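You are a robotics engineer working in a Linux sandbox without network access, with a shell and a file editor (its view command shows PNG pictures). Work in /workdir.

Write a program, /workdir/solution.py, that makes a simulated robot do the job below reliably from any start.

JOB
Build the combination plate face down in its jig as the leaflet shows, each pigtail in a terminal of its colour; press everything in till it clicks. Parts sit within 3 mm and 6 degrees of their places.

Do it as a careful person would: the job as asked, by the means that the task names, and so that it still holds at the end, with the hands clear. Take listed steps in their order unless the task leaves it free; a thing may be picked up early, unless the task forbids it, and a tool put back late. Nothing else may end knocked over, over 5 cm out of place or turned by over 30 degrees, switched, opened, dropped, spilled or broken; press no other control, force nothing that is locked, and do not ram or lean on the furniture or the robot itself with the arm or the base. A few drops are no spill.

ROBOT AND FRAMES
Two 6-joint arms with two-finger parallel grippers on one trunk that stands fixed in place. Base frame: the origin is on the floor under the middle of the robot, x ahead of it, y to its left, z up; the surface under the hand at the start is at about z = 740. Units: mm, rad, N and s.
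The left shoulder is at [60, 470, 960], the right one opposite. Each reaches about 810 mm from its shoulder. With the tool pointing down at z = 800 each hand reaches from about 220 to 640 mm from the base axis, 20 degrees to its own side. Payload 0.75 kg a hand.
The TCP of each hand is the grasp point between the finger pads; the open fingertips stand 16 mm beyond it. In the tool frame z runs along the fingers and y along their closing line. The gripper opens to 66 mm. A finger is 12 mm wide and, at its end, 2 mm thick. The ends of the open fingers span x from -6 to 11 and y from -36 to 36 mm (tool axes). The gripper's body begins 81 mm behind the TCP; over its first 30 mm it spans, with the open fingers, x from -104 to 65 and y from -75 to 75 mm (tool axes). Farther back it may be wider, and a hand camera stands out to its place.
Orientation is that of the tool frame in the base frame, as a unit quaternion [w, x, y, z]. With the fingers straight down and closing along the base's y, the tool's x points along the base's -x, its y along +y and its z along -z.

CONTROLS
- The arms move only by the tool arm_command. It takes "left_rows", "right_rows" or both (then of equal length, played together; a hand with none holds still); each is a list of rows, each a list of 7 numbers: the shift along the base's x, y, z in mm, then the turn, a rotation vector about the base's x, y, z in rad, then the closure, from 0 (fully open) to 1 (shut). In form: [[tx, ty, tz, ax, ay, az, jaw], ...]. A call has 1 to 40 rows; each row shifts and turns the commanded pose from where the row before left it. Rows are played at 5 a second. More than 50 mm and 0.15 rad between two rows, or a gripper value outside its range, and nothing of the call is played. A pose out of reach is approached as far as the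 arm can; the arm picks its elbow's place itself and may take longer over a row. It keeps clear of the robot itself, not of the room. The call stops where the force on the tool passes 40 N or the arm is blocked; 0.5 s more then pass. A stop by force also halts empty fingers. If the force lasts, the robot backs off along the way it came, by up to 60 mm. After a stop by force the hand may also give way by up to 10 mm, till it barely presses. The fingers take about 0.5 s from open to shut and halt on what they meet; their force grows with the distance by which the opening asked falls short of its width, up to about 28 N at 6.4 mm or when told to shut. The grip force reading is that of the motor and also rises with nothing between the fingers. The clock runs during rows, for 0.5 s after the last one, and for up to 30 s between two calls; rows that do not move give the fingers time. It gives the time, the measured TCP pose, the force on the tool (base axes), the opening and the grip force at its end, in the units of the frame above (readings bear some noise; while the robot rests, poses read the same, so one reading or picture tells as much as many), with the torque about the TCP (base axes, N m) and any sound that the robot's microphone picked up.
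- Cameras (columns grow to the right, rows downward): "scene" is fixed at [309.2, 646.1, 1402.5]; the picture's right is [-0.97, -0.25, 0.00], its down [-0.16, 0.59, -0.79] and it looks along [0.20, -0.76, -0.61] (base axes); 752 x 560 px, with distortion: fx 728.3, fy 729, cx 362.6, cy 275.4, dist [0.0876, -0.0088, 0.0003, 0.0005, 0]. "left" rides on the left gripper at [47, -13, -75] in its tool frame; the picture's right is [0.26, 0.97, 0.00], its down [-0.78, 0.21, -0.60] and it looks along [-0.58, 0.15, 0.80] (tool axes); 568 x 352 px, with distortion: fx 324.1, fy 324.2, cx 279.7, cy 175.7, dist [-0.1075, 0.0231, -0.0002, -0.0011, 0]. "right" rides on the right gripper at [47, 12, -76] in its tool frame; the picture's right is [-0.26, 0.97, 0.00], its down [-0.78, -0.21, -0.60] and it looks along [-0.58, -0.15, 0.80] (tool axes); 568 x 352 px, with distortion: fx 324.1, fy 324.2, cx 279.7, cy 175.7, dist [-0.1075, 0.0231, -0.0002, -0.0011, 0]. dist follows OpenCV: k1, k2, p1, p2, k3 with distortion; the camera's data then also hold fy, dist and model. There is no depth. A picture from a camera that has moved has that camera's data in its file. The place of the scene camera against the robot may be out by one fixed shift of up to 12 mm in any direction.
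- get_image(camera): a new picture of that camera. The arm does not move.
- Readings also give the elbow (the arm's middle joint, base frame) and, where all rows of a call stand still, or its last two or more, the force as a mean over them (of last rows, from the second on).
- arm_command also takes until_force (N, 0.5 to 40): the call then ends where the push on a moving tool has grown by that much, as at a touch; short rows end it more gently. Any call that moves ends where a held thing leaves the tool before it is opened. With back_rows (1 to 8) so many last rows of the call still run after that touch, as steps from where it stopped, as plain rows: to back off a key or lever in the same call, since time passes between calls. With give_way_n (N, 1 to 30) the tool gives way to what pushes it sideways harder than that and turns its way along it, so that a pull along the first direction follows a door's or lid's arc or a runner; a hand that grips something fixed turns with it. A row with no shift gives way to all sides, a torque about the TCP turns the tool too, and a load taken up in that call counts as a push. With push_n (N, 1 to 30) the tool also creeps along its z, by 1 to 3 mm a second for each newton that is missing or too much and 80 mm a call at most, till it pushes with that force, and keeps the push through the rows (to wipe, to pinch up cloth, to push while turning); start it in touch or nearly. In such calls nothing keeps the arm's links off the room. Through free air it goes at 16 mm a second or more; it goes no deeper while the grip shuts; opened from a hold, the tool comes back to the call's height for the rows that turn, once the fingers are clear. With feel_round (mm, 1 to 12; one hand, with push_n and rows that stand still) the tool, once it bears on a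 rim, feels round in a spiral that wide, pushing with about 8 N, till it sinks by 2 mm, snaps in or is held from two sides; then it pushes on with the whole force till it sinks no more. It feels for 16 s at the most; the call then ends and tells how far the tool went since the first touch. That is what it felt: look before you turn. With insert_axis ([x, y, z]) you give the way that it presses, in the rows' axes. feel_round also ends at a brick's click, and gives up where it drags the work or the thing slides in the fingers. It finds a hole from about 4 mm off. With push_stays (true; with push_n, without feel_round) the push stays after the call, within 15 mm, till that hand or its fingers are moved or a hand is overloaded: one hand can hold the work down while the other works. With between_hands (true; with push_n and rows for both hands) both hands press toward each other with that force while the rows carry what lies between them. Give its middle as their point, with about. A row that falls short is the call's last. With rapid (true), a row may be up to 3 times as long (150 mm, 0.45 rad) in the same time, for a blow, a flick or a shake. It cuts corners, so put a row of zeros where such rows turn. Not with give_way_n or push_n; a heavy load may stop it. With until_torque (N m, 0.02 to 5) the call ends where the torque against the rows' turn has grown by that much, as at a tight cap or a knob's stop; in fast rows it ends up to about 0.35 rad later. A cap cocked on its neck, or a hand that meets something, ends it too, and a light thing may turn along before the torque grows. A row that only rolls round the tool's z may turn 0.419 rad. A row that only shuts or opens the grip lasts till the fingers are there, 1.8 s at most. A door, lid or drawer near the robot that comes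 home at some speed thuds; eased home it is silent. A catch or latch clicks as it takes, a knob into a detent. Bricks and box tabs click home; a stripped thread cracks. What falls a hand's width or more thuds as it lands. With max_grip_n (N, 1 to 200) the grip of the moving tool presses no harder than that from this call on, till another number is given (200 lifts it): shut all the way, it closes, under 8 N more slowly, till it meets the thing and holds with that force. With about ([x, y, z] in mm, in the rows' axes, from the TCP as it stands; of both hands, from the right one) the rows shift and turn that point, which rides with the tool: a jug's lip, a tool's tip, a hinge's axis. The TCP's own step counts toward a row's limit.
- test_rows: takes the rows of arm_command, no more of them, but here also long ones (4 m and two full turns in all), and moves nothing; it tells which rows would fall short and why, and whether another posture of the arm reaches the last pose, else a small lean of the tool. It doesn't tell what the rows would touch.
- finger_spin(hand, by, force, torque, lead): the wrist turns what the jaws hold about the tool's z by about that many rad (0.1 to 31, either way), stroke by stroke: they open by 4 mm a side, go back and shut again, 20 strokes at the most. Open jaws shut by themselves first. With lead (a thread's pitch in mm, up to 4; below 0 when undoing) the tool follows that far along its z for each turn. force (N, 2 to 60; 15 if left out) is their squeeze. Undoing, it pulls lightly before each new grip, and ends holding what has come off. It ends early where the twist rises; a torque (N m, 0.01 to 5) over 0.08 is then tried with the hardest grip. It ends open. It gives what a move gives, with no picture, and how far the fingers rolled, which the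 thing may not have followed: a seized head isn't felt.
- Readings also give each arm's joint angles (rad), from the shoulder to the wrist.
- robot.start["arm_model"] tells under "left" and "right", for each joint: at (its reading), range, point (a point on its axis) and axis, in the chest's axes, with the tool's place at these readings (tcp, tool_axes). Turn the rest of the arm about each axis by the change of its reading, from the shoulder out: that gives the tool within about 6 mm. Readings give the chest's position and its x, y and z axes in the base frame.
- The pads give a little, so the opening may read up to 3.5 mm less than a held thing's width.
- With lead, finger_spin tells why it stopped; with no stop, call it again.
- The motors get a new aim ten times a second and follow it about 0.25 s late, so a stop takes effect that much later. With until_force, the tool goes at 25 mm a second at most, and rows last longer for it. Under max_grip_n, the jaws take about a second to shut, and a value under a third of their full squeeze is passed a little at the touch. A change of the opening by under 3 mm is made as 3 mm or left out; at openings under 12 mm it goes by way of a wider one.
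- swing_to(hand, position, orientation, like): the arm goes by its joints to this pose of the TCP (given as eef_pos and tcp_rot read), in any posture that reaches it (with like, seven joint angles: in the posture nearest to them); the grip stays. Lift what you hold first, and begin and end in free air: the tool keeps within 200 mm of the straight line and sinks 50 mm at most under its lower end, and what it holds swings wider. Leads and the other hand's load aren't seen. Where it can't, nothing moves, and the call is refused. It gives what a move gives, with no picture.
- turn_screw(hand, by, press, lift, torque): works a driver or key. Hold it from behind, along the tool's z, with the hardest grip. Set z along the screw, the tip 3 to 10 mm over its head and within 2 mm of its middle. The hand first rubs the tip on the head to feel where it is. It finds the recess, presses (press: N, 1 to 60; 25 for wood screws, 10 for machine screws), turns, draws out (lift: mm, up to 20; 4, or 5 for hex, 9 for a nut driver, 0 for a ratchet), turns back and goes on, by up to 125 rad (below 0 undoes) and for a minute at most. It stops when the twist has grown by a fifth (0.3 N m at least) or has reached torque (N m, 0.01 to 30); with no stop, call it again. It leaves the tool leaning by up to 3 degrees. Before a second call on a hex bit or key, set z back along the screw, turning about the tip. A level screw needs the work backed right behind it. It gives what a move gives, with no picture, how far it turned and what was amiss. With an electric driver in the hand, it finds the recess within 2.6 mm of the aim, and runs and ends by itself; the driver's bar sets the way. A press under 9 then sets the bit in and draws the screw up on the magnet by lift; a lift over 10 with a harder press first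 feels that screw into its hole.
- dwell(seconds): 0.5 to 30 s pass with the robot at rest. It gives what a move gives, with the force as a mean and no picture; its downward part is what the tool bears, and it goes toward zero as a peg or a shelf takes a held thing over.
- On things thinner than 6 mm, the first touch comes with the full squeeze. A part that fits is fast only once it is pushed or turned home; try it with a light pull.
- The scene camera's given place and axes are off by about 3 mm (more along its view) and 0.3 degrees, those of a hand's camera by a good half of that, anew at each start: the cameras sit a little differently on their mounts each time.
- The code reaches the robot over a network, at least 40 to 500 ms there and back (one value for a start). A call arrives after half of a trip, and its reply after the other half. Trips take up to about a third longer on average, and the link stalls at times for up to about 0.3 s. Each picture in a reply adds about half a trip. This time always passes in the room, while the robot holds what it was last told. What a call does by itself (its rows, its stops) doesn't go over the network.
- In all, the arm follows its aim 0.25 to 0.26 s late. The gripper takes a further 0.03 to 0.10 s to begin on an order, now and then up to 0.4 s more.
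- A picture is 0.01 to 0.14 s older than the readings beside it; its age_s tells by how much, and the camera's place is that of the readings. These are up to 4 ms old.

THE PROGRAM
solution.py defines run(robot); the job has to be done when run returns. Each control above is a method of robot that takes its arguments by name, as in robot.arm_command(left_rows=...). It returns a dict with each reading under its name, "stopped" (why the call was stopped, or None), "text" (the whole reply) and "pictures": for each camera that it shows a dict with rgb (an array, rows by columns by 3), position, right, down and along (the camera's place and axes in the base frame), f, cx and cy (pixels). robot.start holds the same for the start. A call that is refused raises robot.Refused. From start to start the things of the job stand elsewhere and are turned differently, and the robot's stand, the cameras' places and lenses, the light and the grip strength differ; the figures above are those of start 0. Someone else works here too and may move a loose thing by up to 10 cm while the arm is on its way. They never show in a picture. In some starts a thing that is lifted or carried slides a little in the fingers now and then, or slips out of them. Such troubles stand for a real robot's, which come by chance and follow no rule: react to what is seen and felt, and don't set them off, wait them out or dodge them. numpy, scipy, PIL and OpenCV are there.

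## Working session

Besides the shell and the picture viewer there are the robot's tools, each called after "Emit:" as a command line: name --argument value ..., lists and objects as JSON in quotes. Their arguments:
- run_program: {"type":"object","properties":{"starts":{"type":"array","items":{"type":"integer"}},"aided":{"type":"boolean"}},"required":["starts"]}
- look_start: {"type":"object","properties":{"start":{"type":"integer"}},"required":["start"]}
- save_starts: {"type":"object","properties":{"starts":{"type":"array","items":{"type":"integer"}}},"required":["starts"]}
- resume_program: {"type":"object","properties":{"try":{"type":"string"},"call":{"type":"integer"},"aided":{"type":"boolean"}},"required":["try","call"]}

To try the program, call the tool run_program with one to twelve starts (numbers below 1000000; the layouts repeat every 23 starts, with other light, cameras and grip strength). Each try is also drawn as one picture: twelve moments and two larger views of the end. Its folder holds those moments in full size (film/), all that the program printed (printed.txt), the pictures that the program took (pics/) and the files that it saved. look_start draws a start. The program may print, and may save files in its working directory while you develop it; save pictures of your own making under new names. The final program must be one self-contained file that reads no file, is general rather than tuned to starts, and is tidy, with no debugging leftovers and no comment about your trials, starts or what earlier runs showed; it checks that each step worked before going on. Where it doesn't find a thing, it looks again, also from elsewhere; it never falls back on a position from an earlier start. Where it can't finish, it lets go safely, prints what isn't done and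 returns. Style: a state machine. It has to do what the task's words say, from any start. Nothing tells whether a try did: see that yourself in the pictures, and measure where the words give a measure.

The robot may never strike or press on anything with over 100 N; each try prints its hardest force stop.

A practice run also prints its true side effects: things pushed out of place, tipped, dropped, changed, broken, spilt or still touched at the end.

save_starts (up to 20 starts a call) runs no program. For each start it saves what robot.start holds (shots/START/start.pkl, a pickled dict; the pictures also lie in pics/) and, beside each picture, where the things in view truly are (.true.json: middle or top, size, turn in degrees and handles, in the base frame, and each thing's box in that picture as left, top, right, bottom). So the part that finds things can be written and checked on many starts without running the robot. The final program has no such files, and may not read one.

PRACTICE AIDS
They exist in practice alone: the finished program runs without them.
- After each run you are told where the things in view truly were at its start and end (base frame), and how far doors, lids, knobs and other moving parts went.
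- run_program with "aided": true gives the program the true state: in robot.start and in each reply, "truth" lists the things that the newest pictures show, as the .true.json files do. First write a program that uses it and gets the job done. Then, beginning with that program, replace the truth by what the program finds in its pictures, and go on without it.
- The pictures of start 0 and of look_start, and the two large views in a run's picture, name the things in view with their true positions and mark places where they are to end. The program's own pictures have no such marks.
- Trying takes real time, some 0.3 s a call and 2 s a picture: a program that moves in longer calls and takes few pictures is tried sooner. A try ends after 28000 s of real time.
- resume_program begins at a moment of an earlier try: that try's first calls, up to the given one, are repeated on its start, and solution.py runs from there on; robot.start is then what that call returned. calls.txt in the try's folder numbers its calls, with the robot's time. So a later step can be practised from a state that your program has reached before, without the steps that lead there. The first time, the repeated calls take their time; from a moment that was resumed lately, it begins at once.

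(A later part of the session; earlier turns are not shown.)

```bash
cd /workdir && cat src/35_shapes.py src/40_motion.py
```

```text
# ---------------------------------------------------------------------------
# The things of the job, each in its own frame, and the ways to hold them.
# ---------------------------------------------------------------------------

JIG_TOP = TABLE_Z + 17.5
BLOCK_TOP = TABLE_Z + 22
HOLE_DEPTH = 12.0
BLOCK_HOLES = np.array([(x, y, 0.0) for x in (18, -18) for y in (48, 16, -16, -48)])
WIRE_LENGTH, WIRE_RADIUS, BARE_END = 76.0, 1.75, 11.0
PLATE_FLOOR = 2.0
MODULE_HEIGHT = 34.0
SLOT_PITCH = 23.7


def jig_shape():
    """Origin: the middle of the board's top; y along its length."""
    section = [(0, 0), (10, 0), (10, 9.7), (2.3, 9.7), (0, 4.5)]
    side = np.array([(40.1 + u, y, z) for u, z in section for y in (30, 54)])
    end = np.array([(x, 59.75 + u, z) for u, z in section for x in (-22, 22)])
    return Shape([box(-62, 62, -85, 85, -16, 0)] + mirrored([side], 0, 1) + mirrored([end], 1),
                 mirrored([circle((52, 77, 2.4), 3.5, 12)], 0, 1))


def plate_shape():
    """Origin: the middle of its face; y along its length."""
    sides = [box(23.3, 39.5, -59, 59, 0, PLATE_FLOOR), box(37.3, 39.5, -59, 59, 0, 8.7)]
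    ends = [box(-39.5, 39.5, 36.1, 59, 0, PLATE_FLOOR), box(-39.5, 39.5, 56.8, 59, 0, 8.7)]
    return Shape(mirrored(sides, 0) + mirrored(ends, 1))


def frame_shape():
    """Origin: the middle of its flat side; y along its length."""
    def collar(inner, outer):
        return [(inner, 0), (outer, 0), (outer, 15.8), (inner + 1.3, 15.8), (inner, 12.8)]

    sides = [box(22.7, 36.5, -56, 56, 0, 2.5), box(35.3, 36.5, -56, 56, 0, 5.2),
             np.array([(x, y, z) for x, z in collar(22.7, 26.5) for y in (-38.5, 38.5)])]
    ends = [box(-36.5, 36.5, 35.1, 56, 0, 2.5), box(-36.5, 36.5, 54.8, 56, 0, 5.2), box(-23, 23, 11.5, 12.3, 0, 14),
            np.array([(x, y, z) for y, z in collar(35.1, 38.5) for x in (-23, 23)])]
    return Shape(mirrored(sides, 0) + mirrored(ends, 1), mirrored([circle((22, 48.9, 2.5), 3.3, 10)], 0, 1))


def module_shape():
    """Origin: the middle of its face; x along its length, z toward the terminals."""
    body = np.array([(s * x, y, z) for x, z in ((21.1, 0), (22.6, 1.5), (22.6, 18))
                     for s in (-1, 1) for y in (-10.6, 10.6)])
    return Shape([body, box(-25.5, 25.5, -10.6, 10.6, 17.8, 20.3), box(-20.1, 20.1, -10.3, 10.3, 20, MODULE_HEIGHT)],
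                 spacing=1.5)


JIG = jig_shape()
BLOCK = Shape([box(-36, 36, -64, 64, -22, 0)], [circle(hole, 3.2, 8) for hole in BLOCK_HOLES])
X_AXIS, Y_AXIS, _ = np.eye(3)


class Grip:
    """A pose of the tool on a part, in the part's frame."""

    def __init__(self, T, width, opening, fits, cost):
        self.T, self.width, self.opening, self.fits, self.cost = T, width, opening, fits, cost


def grips(centre, closing, up, width, leans, depth, side=99.0, spare=7.0, fits=-1, cost=0.0):
    """Grips that close on centre, leaning from up about the closing line, each both ways round.

    The fingertips go as far past the centre as depth (against up) and side allow.
    Those that lean by no more than fits degrees serve to fit the part.
    """
    found = []
    for lean in leans:
        sine, cosine = abs(math.sin(lean * DEG)), abs(math.cos(lean * DEG))
        past = min((depth - TIP_HALF_WIDTH * sine) / max(cosine, 1e-3),
                   (side - TIP_HALF_WIDTH * cosine) / max(sine, 1e-3), 8.0)
        along = -rot(closing * lean * DEG) @ up
        for y in (closing, -closing):
            R = np.c_[np.cross(y, along), y, along]
            T = pose(centre + along * past - R @ TIP, R)
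            found.append(Grip(T, width, min(width + 2 * spare, FULL_OPENING), abs(lean) <= fits, cost))
    return found


class Kind:
    """A kind of part: its shape, its grips, and the ways it rests on a table (poses with the table at z = 0)."""

    def __init__(self, shape, holds, rests):
        self.shape, self.grips = shape, holds
        self.centre = (shape.corners.min(0) + shape.corners.max(0)) / 2
        self.radius = np.linalg.norm(shape.corners - self.centre, axis=1).max()
        self.points = surface(shape.bulk, 5)
        turned = [pose(rotation=R) @ pose(-self.centre) for R in rests]
        self.rests = [shifted(T, -apply(T, shape.corners)[:, 2].min() * UP) for T in turned]


def plate_kind():
    leans, holds = range(-40, 41, 5), []
    for s in (-1, 1):
        holds += grips([s * 38.4, 0, 6], X_AXIS, UP, 2.2, leans, 3.4, fits=40)
        holds += grips([0, s * 57.9, 6], Y_AXIS, UP, 2.2, leans, 3.4, cost=1.0)
    return Kind(plate_shape(), holds, [np.eye(3)])


def frame_kind():
    leans = range(-40, 41, 5)
    holds = grips([0, 0, 12], X_AXIS, UP, 53, leans, 6.2, fits=40)
    for s in (-1, 1):
        holds += grips([0, s * 36.8, 12], Y_AXIS, UP, 3.4, leans, 6.2, cost=1.0)
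    return Kind(frame_shape(), holds, [np.eye(3)])


def module_kind():
    leans = list(range(-90, -50, 10)) + list(range(-50, 51, 5)) + list(range(60, 91, 10))
    holds = grips([0, 0, 28.6], X_AXIS, UP, 40, leans, 7.6, 8.5, fits=35)
    holds += grips([0, 0, 8], X_AXIS, -UP, 45, range(-90, 91, 15), 8.5, 8.5, cost=0.3)
    for s in (-1, 1):
        holds += grips([0, 0, 17], UP, s * Y_AXIS, MODULE_HEIGHT, range(-50, 51, 10), 8.5, spare=9, cost=0.3)
        holds += grips([0, 0, 17], Y_AXIS, s * UP, 21, range(-90, 91, 15), 12, spare=9, cost=0.3)
    return Kind(module_shape(), holds, [np.eye(3), rot_x(90 * DEG), rot_x(-90 * DEG)])


def wire_kind():
    """Origin: the end that goes into the terminal; z along it."""
    shape = Rod([(0, BARE_END, 1.05), (BARE_END, WIRE_LENGTH - BARE_END, WIRE_RADIUS),
                 (WIRE_LENGTH - BARE_END, WIRE_LENGTH, 1.05)])
    holds = []
    for height, cost in ((42, 0.0), (50, 0.15), (58, 0.4)):
        holds += grips([0, 0, height], Y_AXIS, UP, 3.5, range(0, 51, 5), 12, spare=5.5, fits=50, cost=cost)
    return Kind(shape, holds, [])


PLATE, FRAME, MODULE, WIRE = plate_kind(), frame_kind(), module_kind(), wire_kind()


# ---------------------------------------------------------------------------
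# Moving one arm.
# ---------------------------------------------------------------------------

# A joint rests this far (rad) from its command: it sags under weight and trails by its friction.
SAG = np.array([0.0, 3.3, 2.0, 11.0, 8.0, 0.0]) * 1e-3
FRICTION = np.array([2.8, 10.0, 6.0, 2.8, 5.0, 2.3]) * 1e-3
FRICTION_PER_TORQUE = np.array([0.0, 1.4, 0.0, 0.0, 0.0, 0.0]) * 1e-3
STIFFNESS = np.array([300.0, 265.0, 227.0, 60.0, 60.0, 30.0]) * 1e3
SEVEN = [0, 1, 3, 4, 5, 6]
SHOULDER = 1


def between(A, B, step, turn=0.1):
    """Poses along the straight way from A to B, without A."""
    twist = difference(B, A)
    count = max(1, math.ceil(max(np.linalg.norm(twist[:3]) / step, np.linalg.norm(twist[3:]) / turn)))
    return [nudged(A, twist * k / count) for k in range(1, count + 1)]


class Arm:
    """One arm. Poses given to it and taken from it are true poses, not those that it reads."""

    def __init__(self, robot, side):
        self.robot, self.side, self.chain = robot, side, Chain(side)
        self.offsets, self.base = np.zeros(6), np.eye(4)
        self.heard = []
        self.read(robot.start)
        self.given_mount = inverse(self.chain.tool(self.q)) @ View(robot.start['pictures'][side]).T
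        self.mount = self.given_mount
        self.direction = np.ones(6)
        self.trim = np.zeros((2, 6))
        self.command = self.q - self.lag(self.q)
        self.jaw = 0.0

    def read(self, reply):
        side = self.side
        q = np.array(reply[side + '_joint angles'])[SEVEN]
        w, x, y, z = reply[side + '_tcp_rot']
        self.q = self.fuse(q, pose(reply[side + '_eef_pos'], Rotation.from_quat([x, y, z, w]).as_matrix()))
        self.opening = reply[side + '_gripper_width']
        self.wrench = np.r_[reply[side + '_wrist_force'], np.multiply(reply[side + '_wrist_torque'], 1000)]
        self.heard += [reply['heard']] if reply.get('heard') else []
        self.reply = reply

    def fuse(self, q, T):
        """The joint angles that agree best with a reading of the joints and one of the pose."""
        scale = np.array([0.15] * 3 + [0.001] * 3)
        J = self.chain.jacobian(q) / scale[:, None]
        return q + np.linalg.solve(J.T @ J + np.eye(6) / 0.0007 ** 2, J.T @ (difference(T, self.chain.tool(q)) / scale))

    def tool(self, q=None):
        return self.base @ self.chain.tool((self.q if q is None else q) + self.offsets)

    def joints(self, T):
        return self.chain.joints(inverse(self.base) @ T)[0] - self.offsets

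    def reaches(self, T, spare=0.0):
        q, distance = self.chain.joints(inverse(self.base) @ T)
        return (distance < REACH - spare) & ((q > JOINT_MIN) & (q < JOINT_MAX)).all(-1)

    def lag(self, q):
        torques = self.chain.weight_torques(q)
        friction = FRICTION + FRICTION_PER_TORQUE * np.abs(torques)
        return SAG * torques - self.direction * friction + np.where(self.direction > 0, *self.trim)

    def learn_lag(self, moved):
        """Adapt the lag of the joints that have just moved through free air and come to rest."""
        surprise = np.clip(self.q - self.command - self.lag(self.q), -0.01, 0.01) * moved
        self.trim += 0.2 * surprise * np.array([self.direction > 0, self.direction < 0])

    def play(self, commands, hold=0, **options):
        """Send joint commands as rows; False if the arm was stopped."""
        rows, T = [], self.chain.tool(self.command)
        for command in commands:
            for step in between(T, self.chain.tool(command), 48, 0.14):
                rows.append([float(v) for v in difference(step, T)] + [self.jaw])
                T = step
            self.command = command
        rows += [[0.0] * 6 + [self.jaw]] * hold
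        for first in range(0, len(rows), 40):
            self.read(self.robot.arm_command(**{self.side + '_rows': rows[first:first + 40]}, **options))
            if self.reply['stopped'] or 'out of reach' in self.reply['text']:
                self.command = self.q
                return False
        return True

    def follow(self, path, hold=0, **options):
        """Go through these joint angles, allowing for sag and friction."""
        commands, last = [], self.q
        for q in path:
            moves = np.abs(q - last) > 0.0015
            self.direction = np.where(moves, np.sign(q - last), self.direction)
            last = np.where(moves, q, last)
            commands.append(q - self.lag(q))
        return self.play(commands, hold, **options)

    def go(self, T, step=25.0, hold=0, **options):
        return self.follow([self.joints(way) for way in between(self.tool(), T, step)], hold, **options)

    def settle(self, goal, point, tolerance=0.5, tries=6):
        """Bring a point of the tool over the place that it has at the goal; return the miss that is left."""
        scale = np.array([0.15, 0.15, 1.0, 0.01, 0.01, 0.01])
        reluctance = np.diag(1 / np.square([0.004, 0.002, 0.002, 0.01, 0.01, 0.01]))
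        for left in range(tries, -1, -1):
            T, before = self.tool(), self.q
            miss = np.r_[apply(goal, point) - apply(T, point), difference(goal, T)[3:]]
            if np.linalg.norm(miss[:2]) < tolerance or not left:
                return np.linalg.norm(miss[:2])
            J = self.chain.jacobian(self.q + self.offsets, apply(T, point)) / scale[:, None]
            step = np.linalg.solve(J.T @ J + reluctance, J.T @ (miss / scale))
            if step[SHOULDER] < 0:
                J[:, SHOULDER] = 0
                step = np.linalg.solve(J.T @ J + reluctance, J.T @ (miss / scale))
            moves = np.abs(step) > 0.0007
            self.direction = np.where(moves, np.sign(step), self.direction)
            self.play([np.where(moves, self.q + step - self.lag(self.q), self.command)], hold=1)
            self.learn_lag(moves & (((self.q - before) * self.direction > 0.001) | (np.abs(step) > 0.0015)))

    def sink(self, depth, step=2.0, hold=1, **options):
        """Lower the command by depth, keeping the corrections that it holds."""
        change, old_lag = self.joints(shifted(self.tool(), -depth * UP)) - self.q, self.lag(self.q)
        self.direction = np.where(np.abs(change) > 0.0007, np.sign(change), self.direction)
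        start, count = self.command + old_lag - self.lag(self.q), math.ceil(abs(depth) / step)
        return self.play([start + change * k / count for k in range(1, count + 1)], hold, **options)

    def press(self, force, point):
        """Add this much to the hand's push straight down, at a point of the tool."""
        J = self.chain.jacobian(self.q + self.offsets, apply(self.tool(), point))
        return self.play([self.command - force * J[2] / STIFFNESS * k / 3 for k in (1, 2, 3)], hold=2)

    def open_to(self, opening, **options):
        self.jaw = float(np.clip(1 - opening / FULL_OPENING, 0, 1))
        self.play([], hold=3, **options)

    def swing(self, q):
        """Go to these joint angles by an absolute order, which puts the command in step again."""
        self.direction = np.sign(q - self.q)
        self.command = q - self.lag(q)
        T = self.chain.tool(self.command)
        x, y, z, w = Rotation.from_matrix(T[:3, :3]).as_quat()
        self.read(self.robot.swing_to(hand=self.side, position=T[:3, 3].tolist(), orientation=[w, x, y, z],
                                      like=np.insert(self.command, 2, 0.0).tolist()))

    def look(self):
        view = View(self.robot.get_image(camera=self.side)['pictures'][self.side])
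        view.arm, view.q = self, self.fuse(self.q, view.T @ inverse(self.given_mount))
        view.T = self.tool(view.q) @ self.mount
        view.cover(finger(self.opening), self.tool(view.q), 7)
        return view


class Calibration:
    """Finds the jig's pose, and each arm's joint offsets, footing and camera mount, from views of the jig."""

    ARM_SPREAD = np.r_[1.0 * DEG, 0.5 * DEG, 0.5 * DEG, [2.5 * DEG] * 3, [2.0] * 3, [0.17 * DEG] * 3,
                       [1.0] * 3, [0.3 * DEG] * 3]
    JIG_SPREAD = np.array([30.0, 30.0, 0.3, 0.1 * DEG, 0.1 * DEG, 10 * DEG])
    FLOOR = np.diag(np.square([0.25] * 3 + [0.001] * 3))

    def __init__(self, arms, jig):
        self.arms, self.first_jig, self.jig = arms, jig, jig
        self.x = np.zeros(18 * len(arms) + 6)
        self.seen = []

    def add(self, view, fit):
        covariance = 4 * np.linalg.inv(fit.information + spread(10, 5)) + self.FLOOR
        self.seen.append((view.arm, view.q, inverse(view.T) @ fit.T, np.linalg.inv(np.linalg.cholesky(covariance))))

    def count(self, arm):
        return sum(seen[0] is arm for seen in self.seen)

    def solve(self):
        prior = np.diag(1 / np.square(np.r_[np.tile(self.ARM_SPREAD, len(self.arms)), self.JIG_SPREAD]))
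        for tolerance in (100, 100, 10, 5, 5):
            H, g = prior.copy(), -prior @ self.x
            for arm, q, relative, whiten in self.seen:
                miss, J = self._miss(arm, q, relative)
                miss, J = whiten @ miss, whiten @ J
                trust = 1 / (1 + miss @ miss / tolerance ** 2)
                H += trust * J.T @ J
                g -= trust * J.T @ miss
            self.x += np.linalg.solve(H, g)
            self.jig = nudged(self.first_jig, self.x[-6:])
            for arm, x in zip(self.arms, self.x[:-6].reshape(-1, 18)):
                arm.offsets = x[:6].copy()
                arm.mount = nudged(arm.given_mount, x[6:12])
                arm.base = nudged(pose(arm.chain.shoulder), x[12:]) @ pose(-arm.chain.shoulder)

    def _miss(self, arm, q, relative):
        tool = arm.tool(q)
        camera = tool @ arm.mount
        seen = camera @ relative
        point = seen[:3, 3]

        def rigid(axes, pivot):
            return np.block([[axes, np.cross(axes.T, point - pivot).T], [np.zeros((3, 3)), axes]])

        J = np.zeros((6, len(self.x)))
        first = 18 * self.arms.index(arm)
        J[:, first:first + 18] = np.hstack([arm.chain.jacobian(q + arm.offsets, point),
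                                            rigid(tool[:3, :3], camera[:3, 3]), rigid(np.eye(3), arm.chain.shoulder)])
        J[:, -6:] = -np.eye(6)
        return difference(seen, self.jig), J
```

```bash
cd /workdir && cat src/50_plan.py src/60_bench.py
```

```text
# ---------------------------------------------------------------------------
# What stands on the table, and ways round it.
# ---------------------------------------------------------------------------

MAP_ORIGIN = np.array([100, -700])
MAP_SIZE = (860, 1400)
TRAVEL_GAP = 30.0
LIFT = 25.0
REGRIP_COST = 4.0


class Terrain:
    """A map of how high things stand, in cells of one millimetre."""

    WIDENING = (1, 4, 10)
    HEADROOM = (0.0, 3.0, 8.0)

    def __init__(self, ground, things):
        self.height = ground.copy()
        for shape, T in things:
            self._add(shape, T)
        self.widened = [cv2.dilate(self.height, cv2.getStructuringElement(cv2.MORPH_ELLIPSE, (2 * r + 1,) * 2))
                        for r in self.WIDENING]

    def _add(self, shape, T):
        for solid in shape.bulk:
            corners = apply(T, solid)
            low = np.clip(np.floor(corners[:, :2].min(0) - MAP_ORIGIN), 0, MAP_SIZE).astype(int)
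            high = np.clip(np.ceil(corners[:, :2].max(0) - MAP_ORIGIN) + 1, 0, MAP_SIZE).astype(int)
            cells = np.moveaxis(np.mgrid[low[0]:high[0], low[1]:high[1]], 0, -1) + MAP_ORIGIN
            planes = ConvexHull(corners).equations
            slope = np.where(np.abs(planes[:, 2]) < 1e-6, 1e-6, planes[:, 2])
            level = -(cells @ planes[:, :2].T + planes[:, 3]) / slope
            top, bottom = level[..., slope > 0].min(-1), level[..., slope < 0].max(-1)
            patch = self.height[low[0]:high[0], low[1]:high[1]]
            np.maximum(patch, np.where(top >= bottom, top, 0), out=patch)

    def gap(self, points, grade):
        """How far above the map the points lie; a higher grade keeps a wider margin."""
        cells = np.clip(np.rint(points[..., :2] - MAP_ORIGIN), 0, np.subtract(MAP_SIZE, 1)).astype(np.int32)
        return points[..., 2] - self.widened[grade][cells[..., 0], cells[..., 1]] - self.HEADROOM[grade]

    def hand_gap(self, tools, opening, load=None, least_grade=0):
        """The least gap under a hand, and what it carries, for each of a stack of tool poses."""
        groups = list(enumerate(hand_points(opening))) + ([] if load is None else [(0, load)])
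        turns, places = np.swapaxes(tools[..., :3, :3], -1, -2), tools[..., None, :3, 3]
        return np.min([self.gap(points @ turns + places, max(grade, least_grade)).min(-1)
                       for grade, points in groups], 0)


def within_reach(arm, T):
    """The pose, drawn toward the shoulder if it lies too far from it."""
    wrist = apply(T, [0, 0, -HAND]) - arm.chain.shoulder
    longest = math.sqrt(max((REACH + 1) ** 2 - wrist[2] ** 2, 1.0))
    return shifted(T, np.r_[wrist[:2], 0] * min(longest / np.linalg.norm(wrist[:2]) - 1, 0))


def route(arm, goal, terrain, opening, load=None):
    """Joint angles that lead from where the arm is to the goal, well above what stands between."""
    first, last = arm.q, arm.joints(goal)
    count = 2 + int(np.abs((last - first) / [0.04, 0.05, 0.08, 0.1, 0.1, 0.12]).max())
    tools = np.array([arm.tool(q) for q in np.linspace(first, last, count)])
    lifts = np.maximum(TRAVEL_GAP - terrain.hand_gap(tools, opening, load, 2), 0)
    lifts = ndimage.uniform_filter1d(ndimage.maximum_filter1d(lifts, 5, mode='nearest'), 3, mode='nearest')
    raised = [shifted(T, lift * UP) for T, lift in zip(tools, lifts)]
    ways = between(tools[0], raised[0], 15) + raised[1:] + between(raised[-1], goal, 20)
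    return [arm.joints(within_reach(arm, T)) for T in ways]


def posture_cost(arm, tools):
    """How awkward each of a stack of tool poses is; infinite where the arm can't take it and lift from it."""
    q, distance = arm.chain.joints(inverse(arm.base) @ tools)
    lifted = tools.copy()
    lifted[..., 2, 3] += LIFT
    lean = np.arccos(np.clip(-tools[..., 2, 2], -1, 1))
    cost = (2 * lean ** 2 + (np.maximum(distance - 570, 0) / 35) ** 2 + 0.2 * q[..., 3] ** 2
            + 0.6 * (q[..., 5] / JOINT_MAX[5]) ** 4 + 3 * np.maximum(0.6 - q[..., 4], 0))
    return np.where(arm.reaches(tools) & arm.reaches(lifted) & (lean < 60 * DEG), cost, np.inf)


def grip_costs(arms, kind, places, terrain):
    """Cost of each grip on a part at each of these places, as [place, arm, grip]."""
    tools = np.array(places)[:, None] @ np.array([grip.T for grip in kind.grips])
    costs = np.stack([posture_cost(arm, tools) for arm in arms], 1)
    sizes = np.array([(grip.width, grip.opening) for grip in kind.grips])
    for size in np.unique(sizes, axis=0):
        where = np.nonzero(np.isfinite(costs).any(1) & (sizes == size).all(1))
        for first in range(0, len(where[0]), 500):
            place, grip = (index[first:first + 500] for index in where)
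            gap = np.minimum(*(terrain.hand_gap(tools[place, grip], opening) for opening in size))
            costs[place[gap < 0], :, grip[gap < 0]] = np.inf
    return costs


class Move:
    """One carry: which arm takes the part by which grip, from what pose to what pose."""

    def __init__(self, arm, grip, source, target, final, cost):
        self.arm, self.grip, self.source, self.target, self.final, self.cost = arm, grip, source, target, final, cost


def plan_move(arms, kind, sources, goals, stops, terrain, may_fit=True):
    """The first carry on the cheapest way from one of the sources to one of the goals, or None.

    Sources are pairs of a pose and an extra cost. Stops are poses where the part may be set down for a new grip.
    """
    own = np.array([grip.cost for grip in kind.grips])
    at_source = grip_costs(arms, kind, [T for T, _ in sources], terrain) + own
    at_source += np.array([extra for _, extra in sources])[:, None, None]
    at_goal = grip_costs(arms, kind, goals, terrain) + np.where([grip.fits for grip in kind.grips], 0, np.inf)
    targets, onward = list(goals), at_goal + (0 if may_fit else np.inf)
    if len(stops) and (at_source.min(0) + onward.min(0)).min() > REGRIP_COST:
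        at_stop = grip_costs(arms, kind, stops, terrain)
        ahead = at_goal.min(0)
        for _ in range(3):
            rest = (at_stop + own + ahead).min((1, 2), keepdims=True) + REGRIP_COST
            ahead = np.minimum(ahead, (at_stop + rest).min(0))
        targets, onward = targets + list(stops), np.concatenate([onward, at_stop + rest])
    total = at_source.min(0) + onward.min(0)
    arm, grip = np.unravel_index(np.argmin(total), total.shape)
    if not np.isfinite(total[arm, grip]):
        return None
    target = np.argmin(onward[:, arm, grip])
    return Move(arms[arm], kind.grips[grip], sources[np.argmin(at_source[:, arm, grip])][0], targets[target],
                target < len(goals), total[arm, grip])


def viewpoints(arm, target, distance):
    """A stack of tool poses from which the arm's camera has the target in the middle of its picture."""
    toward = heading(target - arm.chain.shoulder)
    leans = [(0, 0)] + [(turn, lean) for lean in (15, 30, 45) for turn in range(-135, 181, 45)]
    turns = np.array([rot_z(toward + turn * DEG) @ rot_y(-lean * DEG) @ rot_z(-turn * DEG) @ DOWN @ rot_z(roll * DEG)
                      for turn, lean in leans for roll in range(-150, 151, 25)])
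    tools = np.tile(np.eye(4), (len(turns), 1, 1))
    tools[:, :3, :3] = turns
    tools[:, :3, 3] = target - turns @ apply(arm.mount, unit([0, -0.12, 1]) * distance)
    return tools


# ---------------------------------------------------------------------------
# What is known of the table, and the skills of the hands on it.
# ---------------------------------------------------------------------------

class Trouble(Exception):
    """A step didn't work out."""


class Part:
    """A part of the job: T is where it was last seen."""

    def __init__(self, name, kind):
        self.name, self.kind = name, kind
        self.T = None
        self.fitted = False

    @property
    def centre(self):
        return apply(self.T, self.kind.centre)


def grip_spread(tool, T):
    """Information matrix of a held part's pose: the pads leave it free only in their own plane."""
    R = tool[:3, :3].T
    arm = np.cross(np.eye(3), tool[:3, 3] - T[:3, 3]).T
    A = np.block([[R, R @ arm], [np.zeros((3, 3)), R]]) / np.array([3, 0.4, 3, DEG, 6 * DEG, DEG])[:, None]
    return A.T @ A


class Bench:
    """The table with what stands on it, and both arms."""

    def __init__(self, robot):
        self.robot = robot
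        self.right, self.left = self.arms = [Arm(robot, 'right'), Arm(robot, 'left')]
        self.ground = np.full(MAP_SIZE, TABLE_Z, np.float32)
        self.jig = self.block = None
        self.parts = []
        self.parked = set()

    def things(self, without=None):
        things = [(JIG, self.jig), (BLOCK, self.block)]
        things += [(part.kind.shape, part.T) for part in self.parts if part is not without]
        return [(shape, T) for shape, T in things if T is not None]

    def things_near(self, point, without=None):
        return [(shape, T) for shape, T in self.things(without) if np.linalg.norm(T[:2, 3] - point[:2]) < 170]

    def terrain(self, without=None):
        return Terrain(self.ground, self.things(without))

    def park(self, arm):
        if arm not in self.parked:
            place = arm.chain.shoulder + [270, 40 * arm.chain.sign, 40]
            self.travel(arm, pose(place, DOWN), alone=False)
            self.parked.add(arm)

    def travel(self, arm, goal, part=None, held=None, alone=True):
        """Bring a hand, with the part that it may hold, to a pose in free air."""
        if alone:
            self.park(self.left if arm is self.right else self.right)
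        self.parked.discard(arm)
        load = None if part is None else apply(held, part.kind.points)
        way = route(arm, goal, self.terrain(part), arm.opening, load)
        if not arm.follow(way[:-1]):
            raise Trouble(f'the {arm.side} arm was stopped on its way')
        arm.swing(way[-1])

    def view_of(self, target, distance, earlier=(), arms=None, slope=60 * DEG):
        """Take a picture of a point, from another side than the earlier pictures."""
        terrain, choices = self.terrain(), []
        for arm in arms or self.arms:
            tools = viewpoints(arm, target, distance)
            sight = tools[:, :3, :3] @ arm.mount[:3, 2]
            cost = 0.5 * posture_cost(arm, tools) + 4 * (np.arcsin(-sight[:, 2]) - slope) ** 2
            cost += 0.15 * np.abs(arm.joints(tools) - arm.q).sum(1) + 0.3 * (arm in self.parked)
            for view in earlier:
                cost += 4 * np.exp(8 * (sight @ unit(target - view.T[:3, 3]) - 1))
            for k in np.argsort(cost)[:60]:
                if np.isfinite(cost[k]) and terrain.hand_gap(tools[k], FULL_OPENING, least_grade=2) > 15:
                    choices.append((cost[k], arm, tools[k]))
                    break
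        if not choices:
            if distance > 450:
                raise Trouble('there is no place to look from')
            return self.view_of(target, distance + 50, earlier, arms, slope)
        _, arm, tool = min(choices, key=lambda choice: choice[0])
        self.travel(arm, tool)
        if arm.opening < FULL_OPENING - 3:
            arm.open_to(FULL_OPENING)
        return arm.look()

    def take(self, arm, part, grip, source):
        """Close the fingers on a part; return its pose in the hand."""
        goal = source @ grip.T
        terrain, lift = self.terrain(part), LIFT
        self.travel(arm, shifted(goal, max(lift, apply(source, part.kind.points)[:, 2].max() - goal[2, 3] + 20) * UP))
        arm.open_to(grip.opening)
        arm.go(shifted(goal, 12 * UP), 8)
        arm.go(shifted(goal, 6 * UP), 3, hold=1)
        miss = arm.settle(shifted(goal, 6 * UP), TIP, 0.8)
        arm.sink(arm.tool()[2, 3] - goal[2, 3])
        e = difference(arm.tool(), goal)
        arm.open_to(0)
        print('take', part.name, 'miss %.1f' % miss, e[:3], e[3:] / DEG, 'width', arm.opening, 'of', grip.width)
        if not max(grip.width - 4.5, 0.5) < arm.opening < grip.width + 2.5:
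            raise Trouble('missed')
        return inverse(grip.T)

    def in_hand(self, arm, part, held, view):
        tool = arm.tool()
        T = tool @ held
        fit = search_shape([view], part.kind.shape, [T], grip_spread(tool, T), 4)[0]
        keep('held ' + part.name, view, P=fit.T)
        d = difference(inverse(tool) @ fit.T, held)
        print('  in hand %.2f' % fit.support, d[:3], d[3:] / DEG)
        return inverse(tool) @ fit.T
```

```bash
cd /workdir && cat exp.py && cat e6.py && cat e7.py && cat dev.py dev2.py && cat build.sh last.sh
```

```text
import pickle,builtins
_out=open('out.txt','w')
def print(*a,**k): builtins.print(*a,file=_out,flush=True,**k)
np.set_printoptions(precision=2,suppress=True,linewidth=200)
DOWN=np.diag([-1.,1,-1])
LOG=[]
def keep(tag,v,**kw):
    LOG.append(dict(tag=tag,side=v.arm.side,rgb=v.rgb.astype(np.uint8),focal=v.focal,centre=v.centre,dist=v.dist,T=v.T,q=v.q,tool=v.arm.tool(v.q),opening=v.arm.opening,**kw))
def dump(): pickle.dump(LOG,open('log.pkl','wb'))
def lean(az,t,roll): return rot_z(az)@rot_y(-t)@DOWN@rot_z(roll)
def view_poses(arm,target,rng,n,J,dist=(170,240),zmin=800,side=0.9,steep=-0.55):
    P=[]
    for k in range(3000):
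        a0=heading(target-arm.chain.shoulder)
        R=lean(a0+rng.uniform(-side,side),rng.uniform(0,45)*DEG,rng.uniform(-2.9,2.9));C=R@arm.mount[:3,:3];v=C[:,2]
        if v[2]>steep: continue
        d=rng.uniform(*dist)
        p=target-v*d+C[:,1]*d*0.12-R@arm.mount[:3,3];T=pose(p,R);q=arm.joints(T)
        if not arm.reaches(T) or abs(q[3])>1.2 or q[4]<0.3: continue
        B=apply(T,[[x,y,z] for x in (-110,65) for y in (-75,75) for z in (-81,-150)]+[[0,-36,16],[0,36,16]])
        if B[:,2].min()<zmin or ((B-[J[0]+200,0,740])@[-0.855,0,0.52]).min()<25: continue
        if B[(B[:,1]<J[1]-40)&(B[:,0]>J[0]-40),2].min(initial=1000)<850: continue
        P.append((q[5],T))
        if len(P)==n: break
    return [T for _,T in sorted(P,key=lambda b:b[0])]
def hop(a,T,h=40):
    up=np.array([0,0,h*1.]);up[:2]=unit(a.chain.shoulder[:2]-T[:2,3])*8
    a.swing(a.joints(shifted(T,up)));a.go(T,hold=2)
def home(a): a.swing(a.joints(pose([330,-350*a.chain.sign,1000],DOWN)))
def calibrate(robot,n=10):
    A=[Arm(robot,'right'),Arm(robot,'left')]
    b=[t for t in robot.start['truth'] if t['name']=='blue pigtail'][0]['centre']
    cal=Calibration(A,pose([b[0]-61,b[1]+138,JIG_TOP]));rng=np.random.default_rng(0);views=[]
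    for a in A: home(a)
    for a in A:
        for T in view_poses(a,cal.jig[:3,3],rng,n,cal.jig[:3,3]):
            hop(a,T);v=a.look();best=None;views.append(v)
            for k in range(6):
                g=cal.jig if k==0 else nudged(cal.jig,np.r_[rng.normal(size=3)*3,rng.normal(size=3)*.02])
                f=search_shape([v],JIG,[g],spread(6,2),20 if cal.count(a)<2 else 7)[0];f=fit_shape([v],JIG,f.T,spread(10,5),reaches=(2,1.5,1.5,1.5))
                if best is None or f.support>best.support: best=f
                if f.support>0.66: break
            d=difference(best.T,cal.jig)
            if VERB: print(a.side,'%.2f'%best.support,d[:3],d[3:]/DEG)
            if best.support>0.55: cal.add(v,best);cal.solve()
            a.go(shifted(a.tool(),[0,0,40]))
        home(a)
    for v in views: v.T=v.arm.tool(v.q)@v.arm.mount;keep('jig',v,J=cal.jig)
    for a in A: print(a.side,a.offsets/DEG,a.mount[:3,3],difference(a.base@pose(a.chain.shoulder),pose(a.chain.shoulder))*[1,1,1,57,57,57])
    print('jig',cal.jig[:3,3],rotvec(cal.jig[:3,:3])/DEG)
    return A,cal

class Counter:
    def __init__(s,robot,n=0): s.r=robot;s.n=n;s.start=robot.start;s.Refused=robot.Refused
    def __getattr__(s,k):
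        f=getattr(s.r,k)
        def g(**kw):
            s.n+=1;return f(**kw)
        return g
KINDS=dict(PLATE=PLATE,FRAME=FRAME,MODULE=MODULE,WIRE=WIRE)
def checkpoint(B,tag=''):
    d=dict(n=B.robot.n,bench={k:v for k,v in B.__dict__.items() if isinstance(v,(np.ndarray,float,int,dict)) or v is None},parked=[a.side for a in B.parked],
      arms=[{k:v for k,v in a.__dict__.items() if k not in('robot','chain','reply')} for a in B.arms],
      parts=[{k:(v if k!='kind' else [n for n in KINDS if KINDS[n] is v][0]) for k,v in p.__dict__.items()} for p in B.parts])
    import zlib;open('ck%d.pkl'%B.robot.n,'wb').write(zlib.compress(pickle.dumps(d)));print('ck',B.robot.n,tag)
def restore(robot,path):
    import zlib;d=pickle.loads(zlib.decompress(open(path,'rb').read()));robot=Counter(robot,d['n'])
    B=Bench.__new__(Bench);B.__dict__.update(d['bench']);B.robot=robot;B.arms=[]
    for x in d['arms']:
        a=Arm.__new__(Arm);a.__dict__.update(x);a.robot=robot;a.chain=Chain(a.side);B.arms.append(a)
    B.right,B.left=B.arms;B.parked={a for a in B.arms if a.side in d['parked']};B.parts=[]
    for x in d['parts']:
        p=Part.__new__(Part);p.__dict__.update(x);p.kind=KINDS[x['kind']];B.parts.append(p)
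    return B

TRACE=[]
_read=Arm.read
def _traced(self,reply):
    _read(self,reply)
    if hasattr(self,'command'): TRACE.append(dict(side=self.side,n=getattr(self.robot,'n',0),cmd=self.command.copy(),q=self.q.copy(),w=self.wrench.copy(),dir=self.direction.copy(),trim=self.trim.copy(),who=[f.function for f in __import__('inspect').stack(0)[1:4]],stopped=reply['stopped']))
Arm.read=_traced
def dump(): pickle.dump(LOG,open('log.pkl','wb'));pickle.dump(TRACE,open('trace.pkl','wb'))
VERB=False
def say(a): print('    ',a.reply['stopped'],a.wrench.round(),a.reply.get('heard'))
def locate(B,p,c,z=740):
    t=np.array([c[0],c[1],c[2]]);vs=[]
    for k in range(2): vs.append(B.view_of(t,190,vs));keep('loc '+p.name,vs[-1])
    k=p.kind
    G=[pose([c[0],c[1],z],rot_z(a*DEG))@R for R in k.rests[:2] for a in range(0,180 if k is not MODULE else 360,10)]
    F=search_shape(vs,k.shape,G,spread(10,8,10,15),12,B.things_near(t,p));p.T=F[0].T
    print('locate',p.name,[v.arm.side for v in vs],'%.2f'%F[0].support,p.T[:3,3],Rotation.from_matrix(p.T[:3,:3]).as_euler('ZYX')/DEG)
def put(B,mv,p,held,touch,forces=()):
    a=mv.arm;a.go(shifted(a.tool(),30*UP),8)
    B.travel(a,shifted(mv.target@inverse(held),(touch+20)*UP),p,held)
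    held=B.in_hand(a,p,held,a.look()) if p.kind is not PLATE else held;goal=mv.target@inverse(held)
    a.go(shifted(goal,(touch+10)*UP),6);a.go(shifted(goal,(touch+4)*UP),3,hold=1)
    m=a.settle(shifted(goal,(touch+4)*UP),held[:3,3]);a.sink(a.tool()[2,3]-goal[2,3]+1)
    d=difference(a.tool()@held,mv.target);print('  lowered miss %.1f'%m,d[:3],d[3:]/DEG,end='');say(a)
    c0=a.command
    for f in forces:
        a.press(f,held[:3,3]*[0,0,0]+TIP);d=difference(a.tool()@held,mv.target);print('  press',f,d[:3],d[3:]/DEG,end='');say(a)
        if a.reply.get('heard') or a.reply['stopped']: break
    if forces and not a.reply['stopped']: a.play([c0],1)
    a.open_to(mv.grip.opening);a.go(shifted(a.tool(),35*UP),6);p.T=mv.target
    if mv.final:
        v=B.view_of(p.centre,190);f=fit_shape([v],p.kind.shape,p.T,spread(3,3),B.things_near(p.centre,p));keep('done '+p.name,v,P=f.T)
        d=difference(f.T,p.T);print('  seen %.2f'%f.support,d[:3],d[3:]/DEG)
def setup(robot):
    A,cal=calibrate(robot,6);B=Bench(robot);B.right,B.left=B.arms=A;B.jig=cal.jig;J=cal.jig[:3,3]
    B.block=pose(J+[39,-185,6])
    x,y=np.mgrid[:MAP_SIZE[0],:MAP_SIZE[1]]+MAP_ORIGIN[:,None,None]
    B.ground[:]=np.maximum(740,np.minimum(740+(x-J[0]-200)*1.7,1020));B.ground[x<210]=840
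    B.ground[(abs(x-J[0]-39)<25)&(abs(y-J[1]+185)<55)]=828;B.ground[(y<-310)&(x>390)]=800
    B.ground[(abs(x-500)<100)&(abs(y-170)<55)]=753
    return B

def fetch(B,p,goals,stops):
    for k in range(3):
        mv=plan_move(B.arms,p.kind,[(p.T,0)],goals,stops,B.terrain(p));print('move',mv.arm.side,'%.2f'%mv.cost,[round(tilt_of(T@mv.grip.T@pose(rotation=DOWN))/DEG) for T in (mv.source,mv.target)],mv.grip.width,mv.final,mv.target[:3,3])
        try: return mv,B.take(mv.arm,p,mv.grip,mv.source)
        except Trouble:
            a=mv.arm;a.open_to(mv.grip.opening);a.go(shifted(a.tool(),40*UP));B.park(a)
            tr={t['name']:np.array(t['centre'])-[5,0,0] for t in B.robot.get_image(camera='scene')['truth']};locate(B,p,tr[p.name])

def stops_for(B,p):
    S=[]
    for xy in ((370,-120),(370,-20),(370,80)):
        S+=[pose([*xy,740],rot_z(a*DEG))@R for R in p.kind.rests[:1] for a in range(0,360,30)]
    return S
def run(robot):
    tr={t['name']:np.array(t['centre'])-[5,0,0] for t in robot.start['truth']}
    B=setup(Counter(robot))
    P=[Part(n,k) for n,k in (('white face plate',PLATE),('black module frame',FRAME),('white socket module',MODULE),('cream switch module',MODULE),('grey bell push module',MODULE))];B.parts=P
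    try:
        for p in P: locate(B,p,tr[p.name],752 if p.kind is FRAME else 740)
        checkpoint(B)
        for p,z,touch,forces in ((P[0],0,9.7,()),(P[1],2,6.7,(6,)*5)):
            goals=[B.jig@pose([0,0,z],rot_z(a)) for a in (0,math.pi)]
            mv,held=fetch(B,p,goals,[]);put(B,mv,p,held,touch,forces)
        checkpoint(B)
        p=P[2];goals=[B.jig@pose([0,SLOT_PITCH,0],rot_z(a)) for a in (0,math.pi)]
        for k in range(3):
            mv,held=fetch(B,p,goals,stops_for(B,p));put(B,mv,p,held,18 if mv.final else 0,(6,)*5 if mv.final else ())
            if mv.final: break
            locate(B,p,p.centre);checkpoint(B)
        checkpoint(B)
    finally:
        dump()
import glob,pickle,json,sys
src=''.join(open(f).read() for f in sorted(glob.glob('/workdir/src/*.py')))
exec(compile(src,'sol','exec'))
from sheet import sheet
np.set_printoptions(precision=2,suppress=True,linewidth=200)
def draw(view,items,scale=3,crop=True,gamma=1.0,pad=25,others=()):
    im=(255*(np.clip(view.rgb[:,:,::-1],0,255)/255)**gamma).astype(np.uint8)
    im=cv2.resize(im,None,fx=scale,fy=scale,interpolation=cv2.INTER_CUBIC);all_=[]
    cols=[(0,0,255),(255,0,0),(255,0,255),(0,160,0),(0,255,255),(255,255,0)]
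    for k,(shape,T) in enumerate(items):
        e=Edges(view,shape,T,[o for j,o in enumerate(items) if j!=k]+list(others))
        if not len(e): continue
        uv=e.project(T)[0];all_.append(uv)
        for u in uv: cv2.circle(im,tuple(np.rint(((u+.5)*scale-.5)*4).astype(int)),4 if scale>=2 else 2,cols[k%6],-1,cv2.LINE_AA,2)
    if crop and all_:
        uv=np.vstack(all_);a=np.maximum(uv.min(0)-pad,0)*scale;b=(uv.max(0)+pad)*scale
        im=im[int(a[1]):int(b[1]),int(a[0]):int(b[0])]
    return im
import base
def load(path,tags=None):
    out=[]
    for tag,side,o,im in pickle.load(open(path,'rb')):
        if tags and not any(tag.startswith(t) for t in tags): continue
        v=View(im['pictures'][side]);v.tag=tag;v.side=side;v.o=o;v.truth=im.get('truth');v.T0=v.T.copy()
        tool=v.T@inverse(pose([46.7,11.5 if side=='right' else -12,-74.5],base.CAMR[side]))
        v.cover(finger(o[side+'_gripper_width']),tool,7);out.append(v)
    return out
from scipy.spatial import cKDTree
def rectify(v,T,xr,yr,z,s=5,gamma=1,grid=10):
    xs=np.arange(xr[0],xr[1],1/s);ys=np.arange(yr[0],yr[1],1/s)
    P=np.stack(np.broadcast_arrays(xs[None,:],ys[::-1,None],z),-1)
    uv=v.project(apply(T,P));im=sample(v.rgb,uv)
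    im=np.ascontiguousarray((255*(im[:,:,::-1]/255)**gamma).astype(np.uint8))
    for x in range(int(math.ceil(xr[0]/grid))*grid,int(xr[1]),grid):
        for y in range(int(math.ceil(yr[0]/grid))*grid,int(yr[1]),grid):
            c=(int((x-xr[0])*s),int((yr[1]-y)*s)-1);cv2.circle(im,c,3 if x==0 or y==0 else 1,(0,0,255),-1)
    return im
def tune(make,p,items,free,iters=6,reach=2,prior=spread(5,3),others=lambda v:(),quiet=False):
    """items: list of [view,T]"""
    p=dict(p)
    for it in range(iters):
        S=make(**p);D=[]
        for k in free:
            S2=make(**{**p,k:p[k]+1e-3});d,i=cKDTree(S2.points).query(S.points);dd=(S2.points[i]-S.points)/1e-3;dd[d>5e-3]=0;D.append(dd)
        tree=cKDTree(S.points);n=len(free);H=np.eye(n)*0.5;g=np.zeros(n);sup=[]
        for item in items:
            v,T=item;f=fit_shape([v],S,T,prior,others(v),reaches=(reach+.5,reach,1.5));item[1]=T=f.T;sup.append(f.support)
            e=Edges(v,S,T,others(v));idx=tree.query(e.points)[1];off,st,w,nr=e.match(T,reach);J=e.slopes(T,nr)
            A=np.stack([((d[idx]@T[:3,:3].T)*J[:,:3]).sum(1) for d in D],1);W=st*w/(1+(off/(reach/2))**2)**2
            Hp=J.T@(J*W[:,None])+prior;B=A.T@(J*W[:,None]);M=np.linalg.inv(Hp)
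            H+=A.T@(A*W[:,None])-B@M@B.T;g+=A.T@(W*off)-B@M@(J.T@(W*off))
        dp=np.linalg.solve(H,g)
        for k,x in zip(free,dp): p[k]+=x
    print('support %.3f'%np.mean(sup),', '.join('%s=%.2f(%.2f)'%(k,p[k],s) for k,s in zip(free,np.sqrt(np.diag(np.linalg.inv(H))))))
    return p
def mkview(d):
    T=d['T'];v=View(dict(rgb=d['rgb'],f=d['focal'][0],fy=d['focal'][1],cx=d['centre'][0],cy=d['centre'][1],dist=d['dist'],position=T[:3,3],right=T[:3,0],down=T[:3,1],along=T[:3,2]))
    v.d=d;v.tag=d['tag']
    if d.get('tool') is not None: v.cover(finger(d['opening']),d['tool'],4)
    return v
def load2(path,tags=None):
    return [mkview(d) for d in pickle.load(open(path,'rb')) if 'rgb' in d and (not tags or any(d['tag'].startswith(t) for t in tags))]
def crop(v,p,r,scale=4,gamma=1):
    uv=v.project(np.array(p,float));d=np.linalg.norm(v.T[:3,3]-p);k=r*v.focal[0]/d
    M=np.array([[1,0,k-uv[0]],[0,1,k-uv[1]]])*(r*scale/k)
    im=cv2.warpAffine(v.rgb[:,:,::-1],M,(int(2*r*scale),)*2,flags=cv2.INTER_CUBIC)
    return (255*(np.clip(im,0,255)/255)**gamma).astype(np.uint8)
def tune2(make,p,views,T,free,iters=6,reach=2,others=(),pp=0.5,pprior=spread(3,2)):
    p=dict(p);n=len(free);T0=T
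    for it in range(iters):
        S=make(**p);D=[]
        for k in free:
            S2=make(**{**p,k:p[k]+1e-3});d,i=cKDTree(S2.points).query(S.points);dd=(S2.points[i]-S.points)/1e-3;dd[d>5e-3]=0;D.append(dd)
        tree=cKDTree(S.points);H=np.zeros((n+6,n+6));H[:n,:n]=np.eye(n)*pp;H[n:,n:]=pprior;g=np.zeros(n+6);g[n:]=-pprior@difference(T,T0);sup=[];pr=spread(0.15,0.08)
        for v in views:
            f=fit_shape([v],S,T,pr,others,reaches=(reach,));sup.append(f.support)
            e=Edges(v,S,T,others);idx=tree.query(e.points)[1];off,st,w,nr=e.match(T,reach);J=e.slopes(T,nr)
            A=np.c_[np.stack([((d[idx]@T[:3,:3].T)*J[:,:3]).sum(1) for d in D],1),J];W=st*w/(1+(off/(reach/2))**2)**2
            Hp=J.T@(J*W[:,None])+pr;B=A.T@(J*W[:,None]);M=np.linalg.inv(Hp)
            H+=A.T@(A*W[:,None])-B@M@B.T;g+=A.T@(W*off)-B@M@(J.T@(W*off))
        dp=np.linalg.solve(H,g);T=nudged(T,dp[n:])
        for k,x in zip(free,dp): p[k]+=x
    print('support %.3f'%np.mean(sup),', '.join('%s=%.2f(%.2f)'%(k,p[k],s) for k,s in zip(free,np.sqrt(np.diag(np.linalg.inv(H))))),T[:3,3],'tilt %.2f'%(tilt_of(T)/DEG))
    return p,T
from dev import *
exec(open('exp.py').read().replace("_out=open('out.txt','w')","_out=sys.stdout"))
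class Fake:
    start=None;Refused=Exception
#!/bin/sh
# usage: build.sh [extra files]  -> solution.py
cd /workdir; cat src/*.py "$@" > solution.py; python3 -m py_compile solution.py
#!/bin/sh
d=$(ls -d /workdir/runs/* | tail -1); echo $d; cut -c1-${2:-170} $d/out.txt | tail -n +${1:-1}; tail -12 $d/printed.txt
```

```bash
cd /workdir && cat e8.py e9.py; ls runs; ls runs/023_start0; ls shots/0 shots/0/pics; cat shots/0/pics/*scene.true.json | head -c 3000
```

```text
def orient(B,p):
    v=B.view_of(p.centre,170,slope=75*DEG);p.T=fit_shape([v],MODULE.shape,p.T,spread(1,1)).T;keep('top '+p.name,v,P=p.T)
    xs=np.linspace(-16,16,33);d=[sample(v.rgb,v.project(apply(p.T,np.c_[xs,xs*0+y,xs*0+34]))).mean() for y in (-8,8)];print('buttons',d)
    if d[1]<d[0]: p.T=p.T@pose(rotation=rot_z(math.pi))
def run(robot):
    B=restore(robot,'/workdir/runs/015_start0/ck176.pkl');P=B.parts
    try:
        for p,y in zip(P[2:],(1,0,-1)):
            goals=[B.jig@pose([0,y*SLOT_PITCH,0])]
            for k in range(3):
                if tilt_of(p.T)<0.3: orient(B,p)
                mv,held=fetch(B,p,goals,stops_for(B,p));put(B,mv,p,held,18 if mv.final else 0,(5,)*5 if mv.final else ())
                if mv.final: break
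                locate(B,p,p.centre)
            checkpoint(B)
    finally:
        dump()
def run(robot):
    B=restore(robot,'/workdir/runs/015_start0/ck88.pkl');r,l=B.arms
    try:
        c=np.array([430,-120,930.]);B.travel(r,pose(c,DOWN));t=c+[0,0,110]
        tools=viewpoints(l,t,330);sight=tools[:,:3,:3]@l.mount[:3,2]
        cost=0.2*posture_cost(l,tools)+10*np.linalg.norm(sight-unit([0.25,-1,-0.1]),axis=1);k=np.argmin(cost);print(cost[k],sight[k],tools[k][:3,3])
        B.travel(l,tools[k],alone=False)
        q=r.q.copy()
        for i,a in enumerate(np.arange(-165,166,30)):
            q[5]=a*DEG;r.swing(q)
            if i==6: r.open_to(0)
            keep('hand',l.look(),R=r.tool(),op=r.opening)
    finally: dump()
002_start1
004_start0
005_start0
006_start1
006_start2
006_start5
007_start0
007_start22
008_start0
009_start0
010_start5
011_start5
012_start5
013_start0
014_start0
015_start0
016_start0
017_start0
018_start0
019_start0
020_start0
021_start0
022_start0
023_start0
024_start0
025_start0
calls.txt
ck166.pkl
ck222.pkl
film
film.png
log.pkl
out.txt
pics
printed.txt
solution.py
trace.pkl
shots/0:
pics
start.pkl

shots/0/pics:
000_left.json
000_left.png
000_left.true.json
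000_right.json
000_right.png
000_right.true.json
000_scene.json
000_scene.png
000_scene.true.json
{"time_s": 0.0, "things": [{"name": "white face plate", "centre": [313.0, -52.0, 744.0], "size": [118.0, 79.0, 9.0], "yaw": 64.0, "tilt": 0, "foot_top_z": [740.0, 749.0], "box": [449, 319, 552, 401]}, {"name": "black module frame", "centre": [558.0, 168.0, 761.0], "size": [112.0, 73.0, 16.0], "yaw": -129.0, "tilt": 0, "foot_top_z": [753.0, 769.0], "box": [194, 402, 317, 497]}, {"name": "white socket module", "centre": [311.0, -208.0, 751.0], "size": [22.0, 51.0, 34.0], "yaw": 84.0, "tilt": 90, "foot_top_z": [740.0, 762.0], "box": [496, 265, 534, 296]}, {"name": "cream switch module", "centre": [624.0, -107.0, 751.0], "size": [22.0, 51.0, 34.0], "yaw": 88.0, "tilt": 90, "foot_top_z": [740.0, 762.0], "box": [266, 274, 303, 305]}, {"name": "grey bell push module", "centre": [628.0, -34.0, 751.0], "size": [22.0, 51.0, 34.0], "yaw": 68.0, "tilt": 90, "foot_top_z": [740.0, 762.0], "box": [242, 303, 284, 340]}, {"name": "blue pigtail", "centre": [548.0, -168.0, 788.0], "size": [4.0, 4.0, 76.0], "yaw": -90.0, "tilt": 2, "foot_top_z": [750.0, 826.0], "box": [346, 227, 348, 267]}, {"name": "green pigtail", "centre": [549.0, -200.0, 788.0], "size": [4.0, 4.0, 76.0], "yaw": -90.0, "tilt": 2, "foot_top_z": [750.0, 826.0], "box": [350, 215, 354, 255]}, {"name": "red pigtail", "centre": [511.0, -167.0, 788.0], "size": [4.0, 4.0, 76.0], "yaw": -90.0, "tilt": 2, "foot_top_z": [750.0, 826.0], "box": [370, 232, 374, 271]}, {"name": "black pigtail", "centre": [548.0, -232.0, 788.0], "size": [4.0, 4.0, 76.0], "yaw": -90.0, "tilt": 2, "foot_top_z": [750.0, 826.0], "box": [357, 204, 359, 243]}, {"name": "brown pigtail", "centre": [511.0, -198.0, 788.0], "size": [4.0, 4.0, 76.0], "yaw": -90.0, "tilt":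 2, "foot_top_z": [750.0, 826.0], "box": [375, 221, 379, 258]}, {"name": "yellow pigtail", "centre": [547.0, -264.0, 788.0], "size": [4.0, 4.0, 76.0], "yaw": -90.0, "tilt": 2, "foot_top_z": [750.0, 826.0], "box": [363, 194, 366, 231]}, {"name": "white pigtail", "centre": [512.0, -232.0, 788.0], "size": [4.0, 4.0, 76.0], "yaw": -90.0, "tilt": 2, "foot_top_z": [750.0, 826.0], "box": [380, 207, 383, 246]}, {"name": "third blue terminal lever", "centre": [443.0, -364.0, 776.0], "moves": "turns", "axis": [-0.42, 0.91, 0.0], "pivot": [447.0, -362.0, 769.0], "now": 60.0, "shut_open": [0.0, 60.0], "box": [437, 195, 443, 203]}, {"name": "third orange terminal lever", "centre": [460.0, -356.0, 776.0], "moves": "turns", "axis": [0.42, -0.91, 0.0], "pivot": [456.0, -358.0, 769.0], "now": 60.0, "shut_open": [0.0, 60.0], "box": [427, 192, 435, 204]}, {"name": "second blue terminal lever", "centre": [452.0, -382.0, 776.0], "moves": "turns", "axis": [-0.42, 0.91, 0.0], "pivot": [456.0, -380.0, 769.0], "now": 60.0, "shut_open": [0.0, 60.0], "box": [434, 185, 443, 196]}, {"name": "second orange terminal lever", "centre": [469.0, -374.0, 776.0], "moves": "turns", "axis": [0.42, -0.91, 0.0], "pivot": [465.0, -376.0, 769.0], "now": 60.0, "shut_open": [0.0, 60.0], "box": [425, 186, 432, 196]}]}
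```

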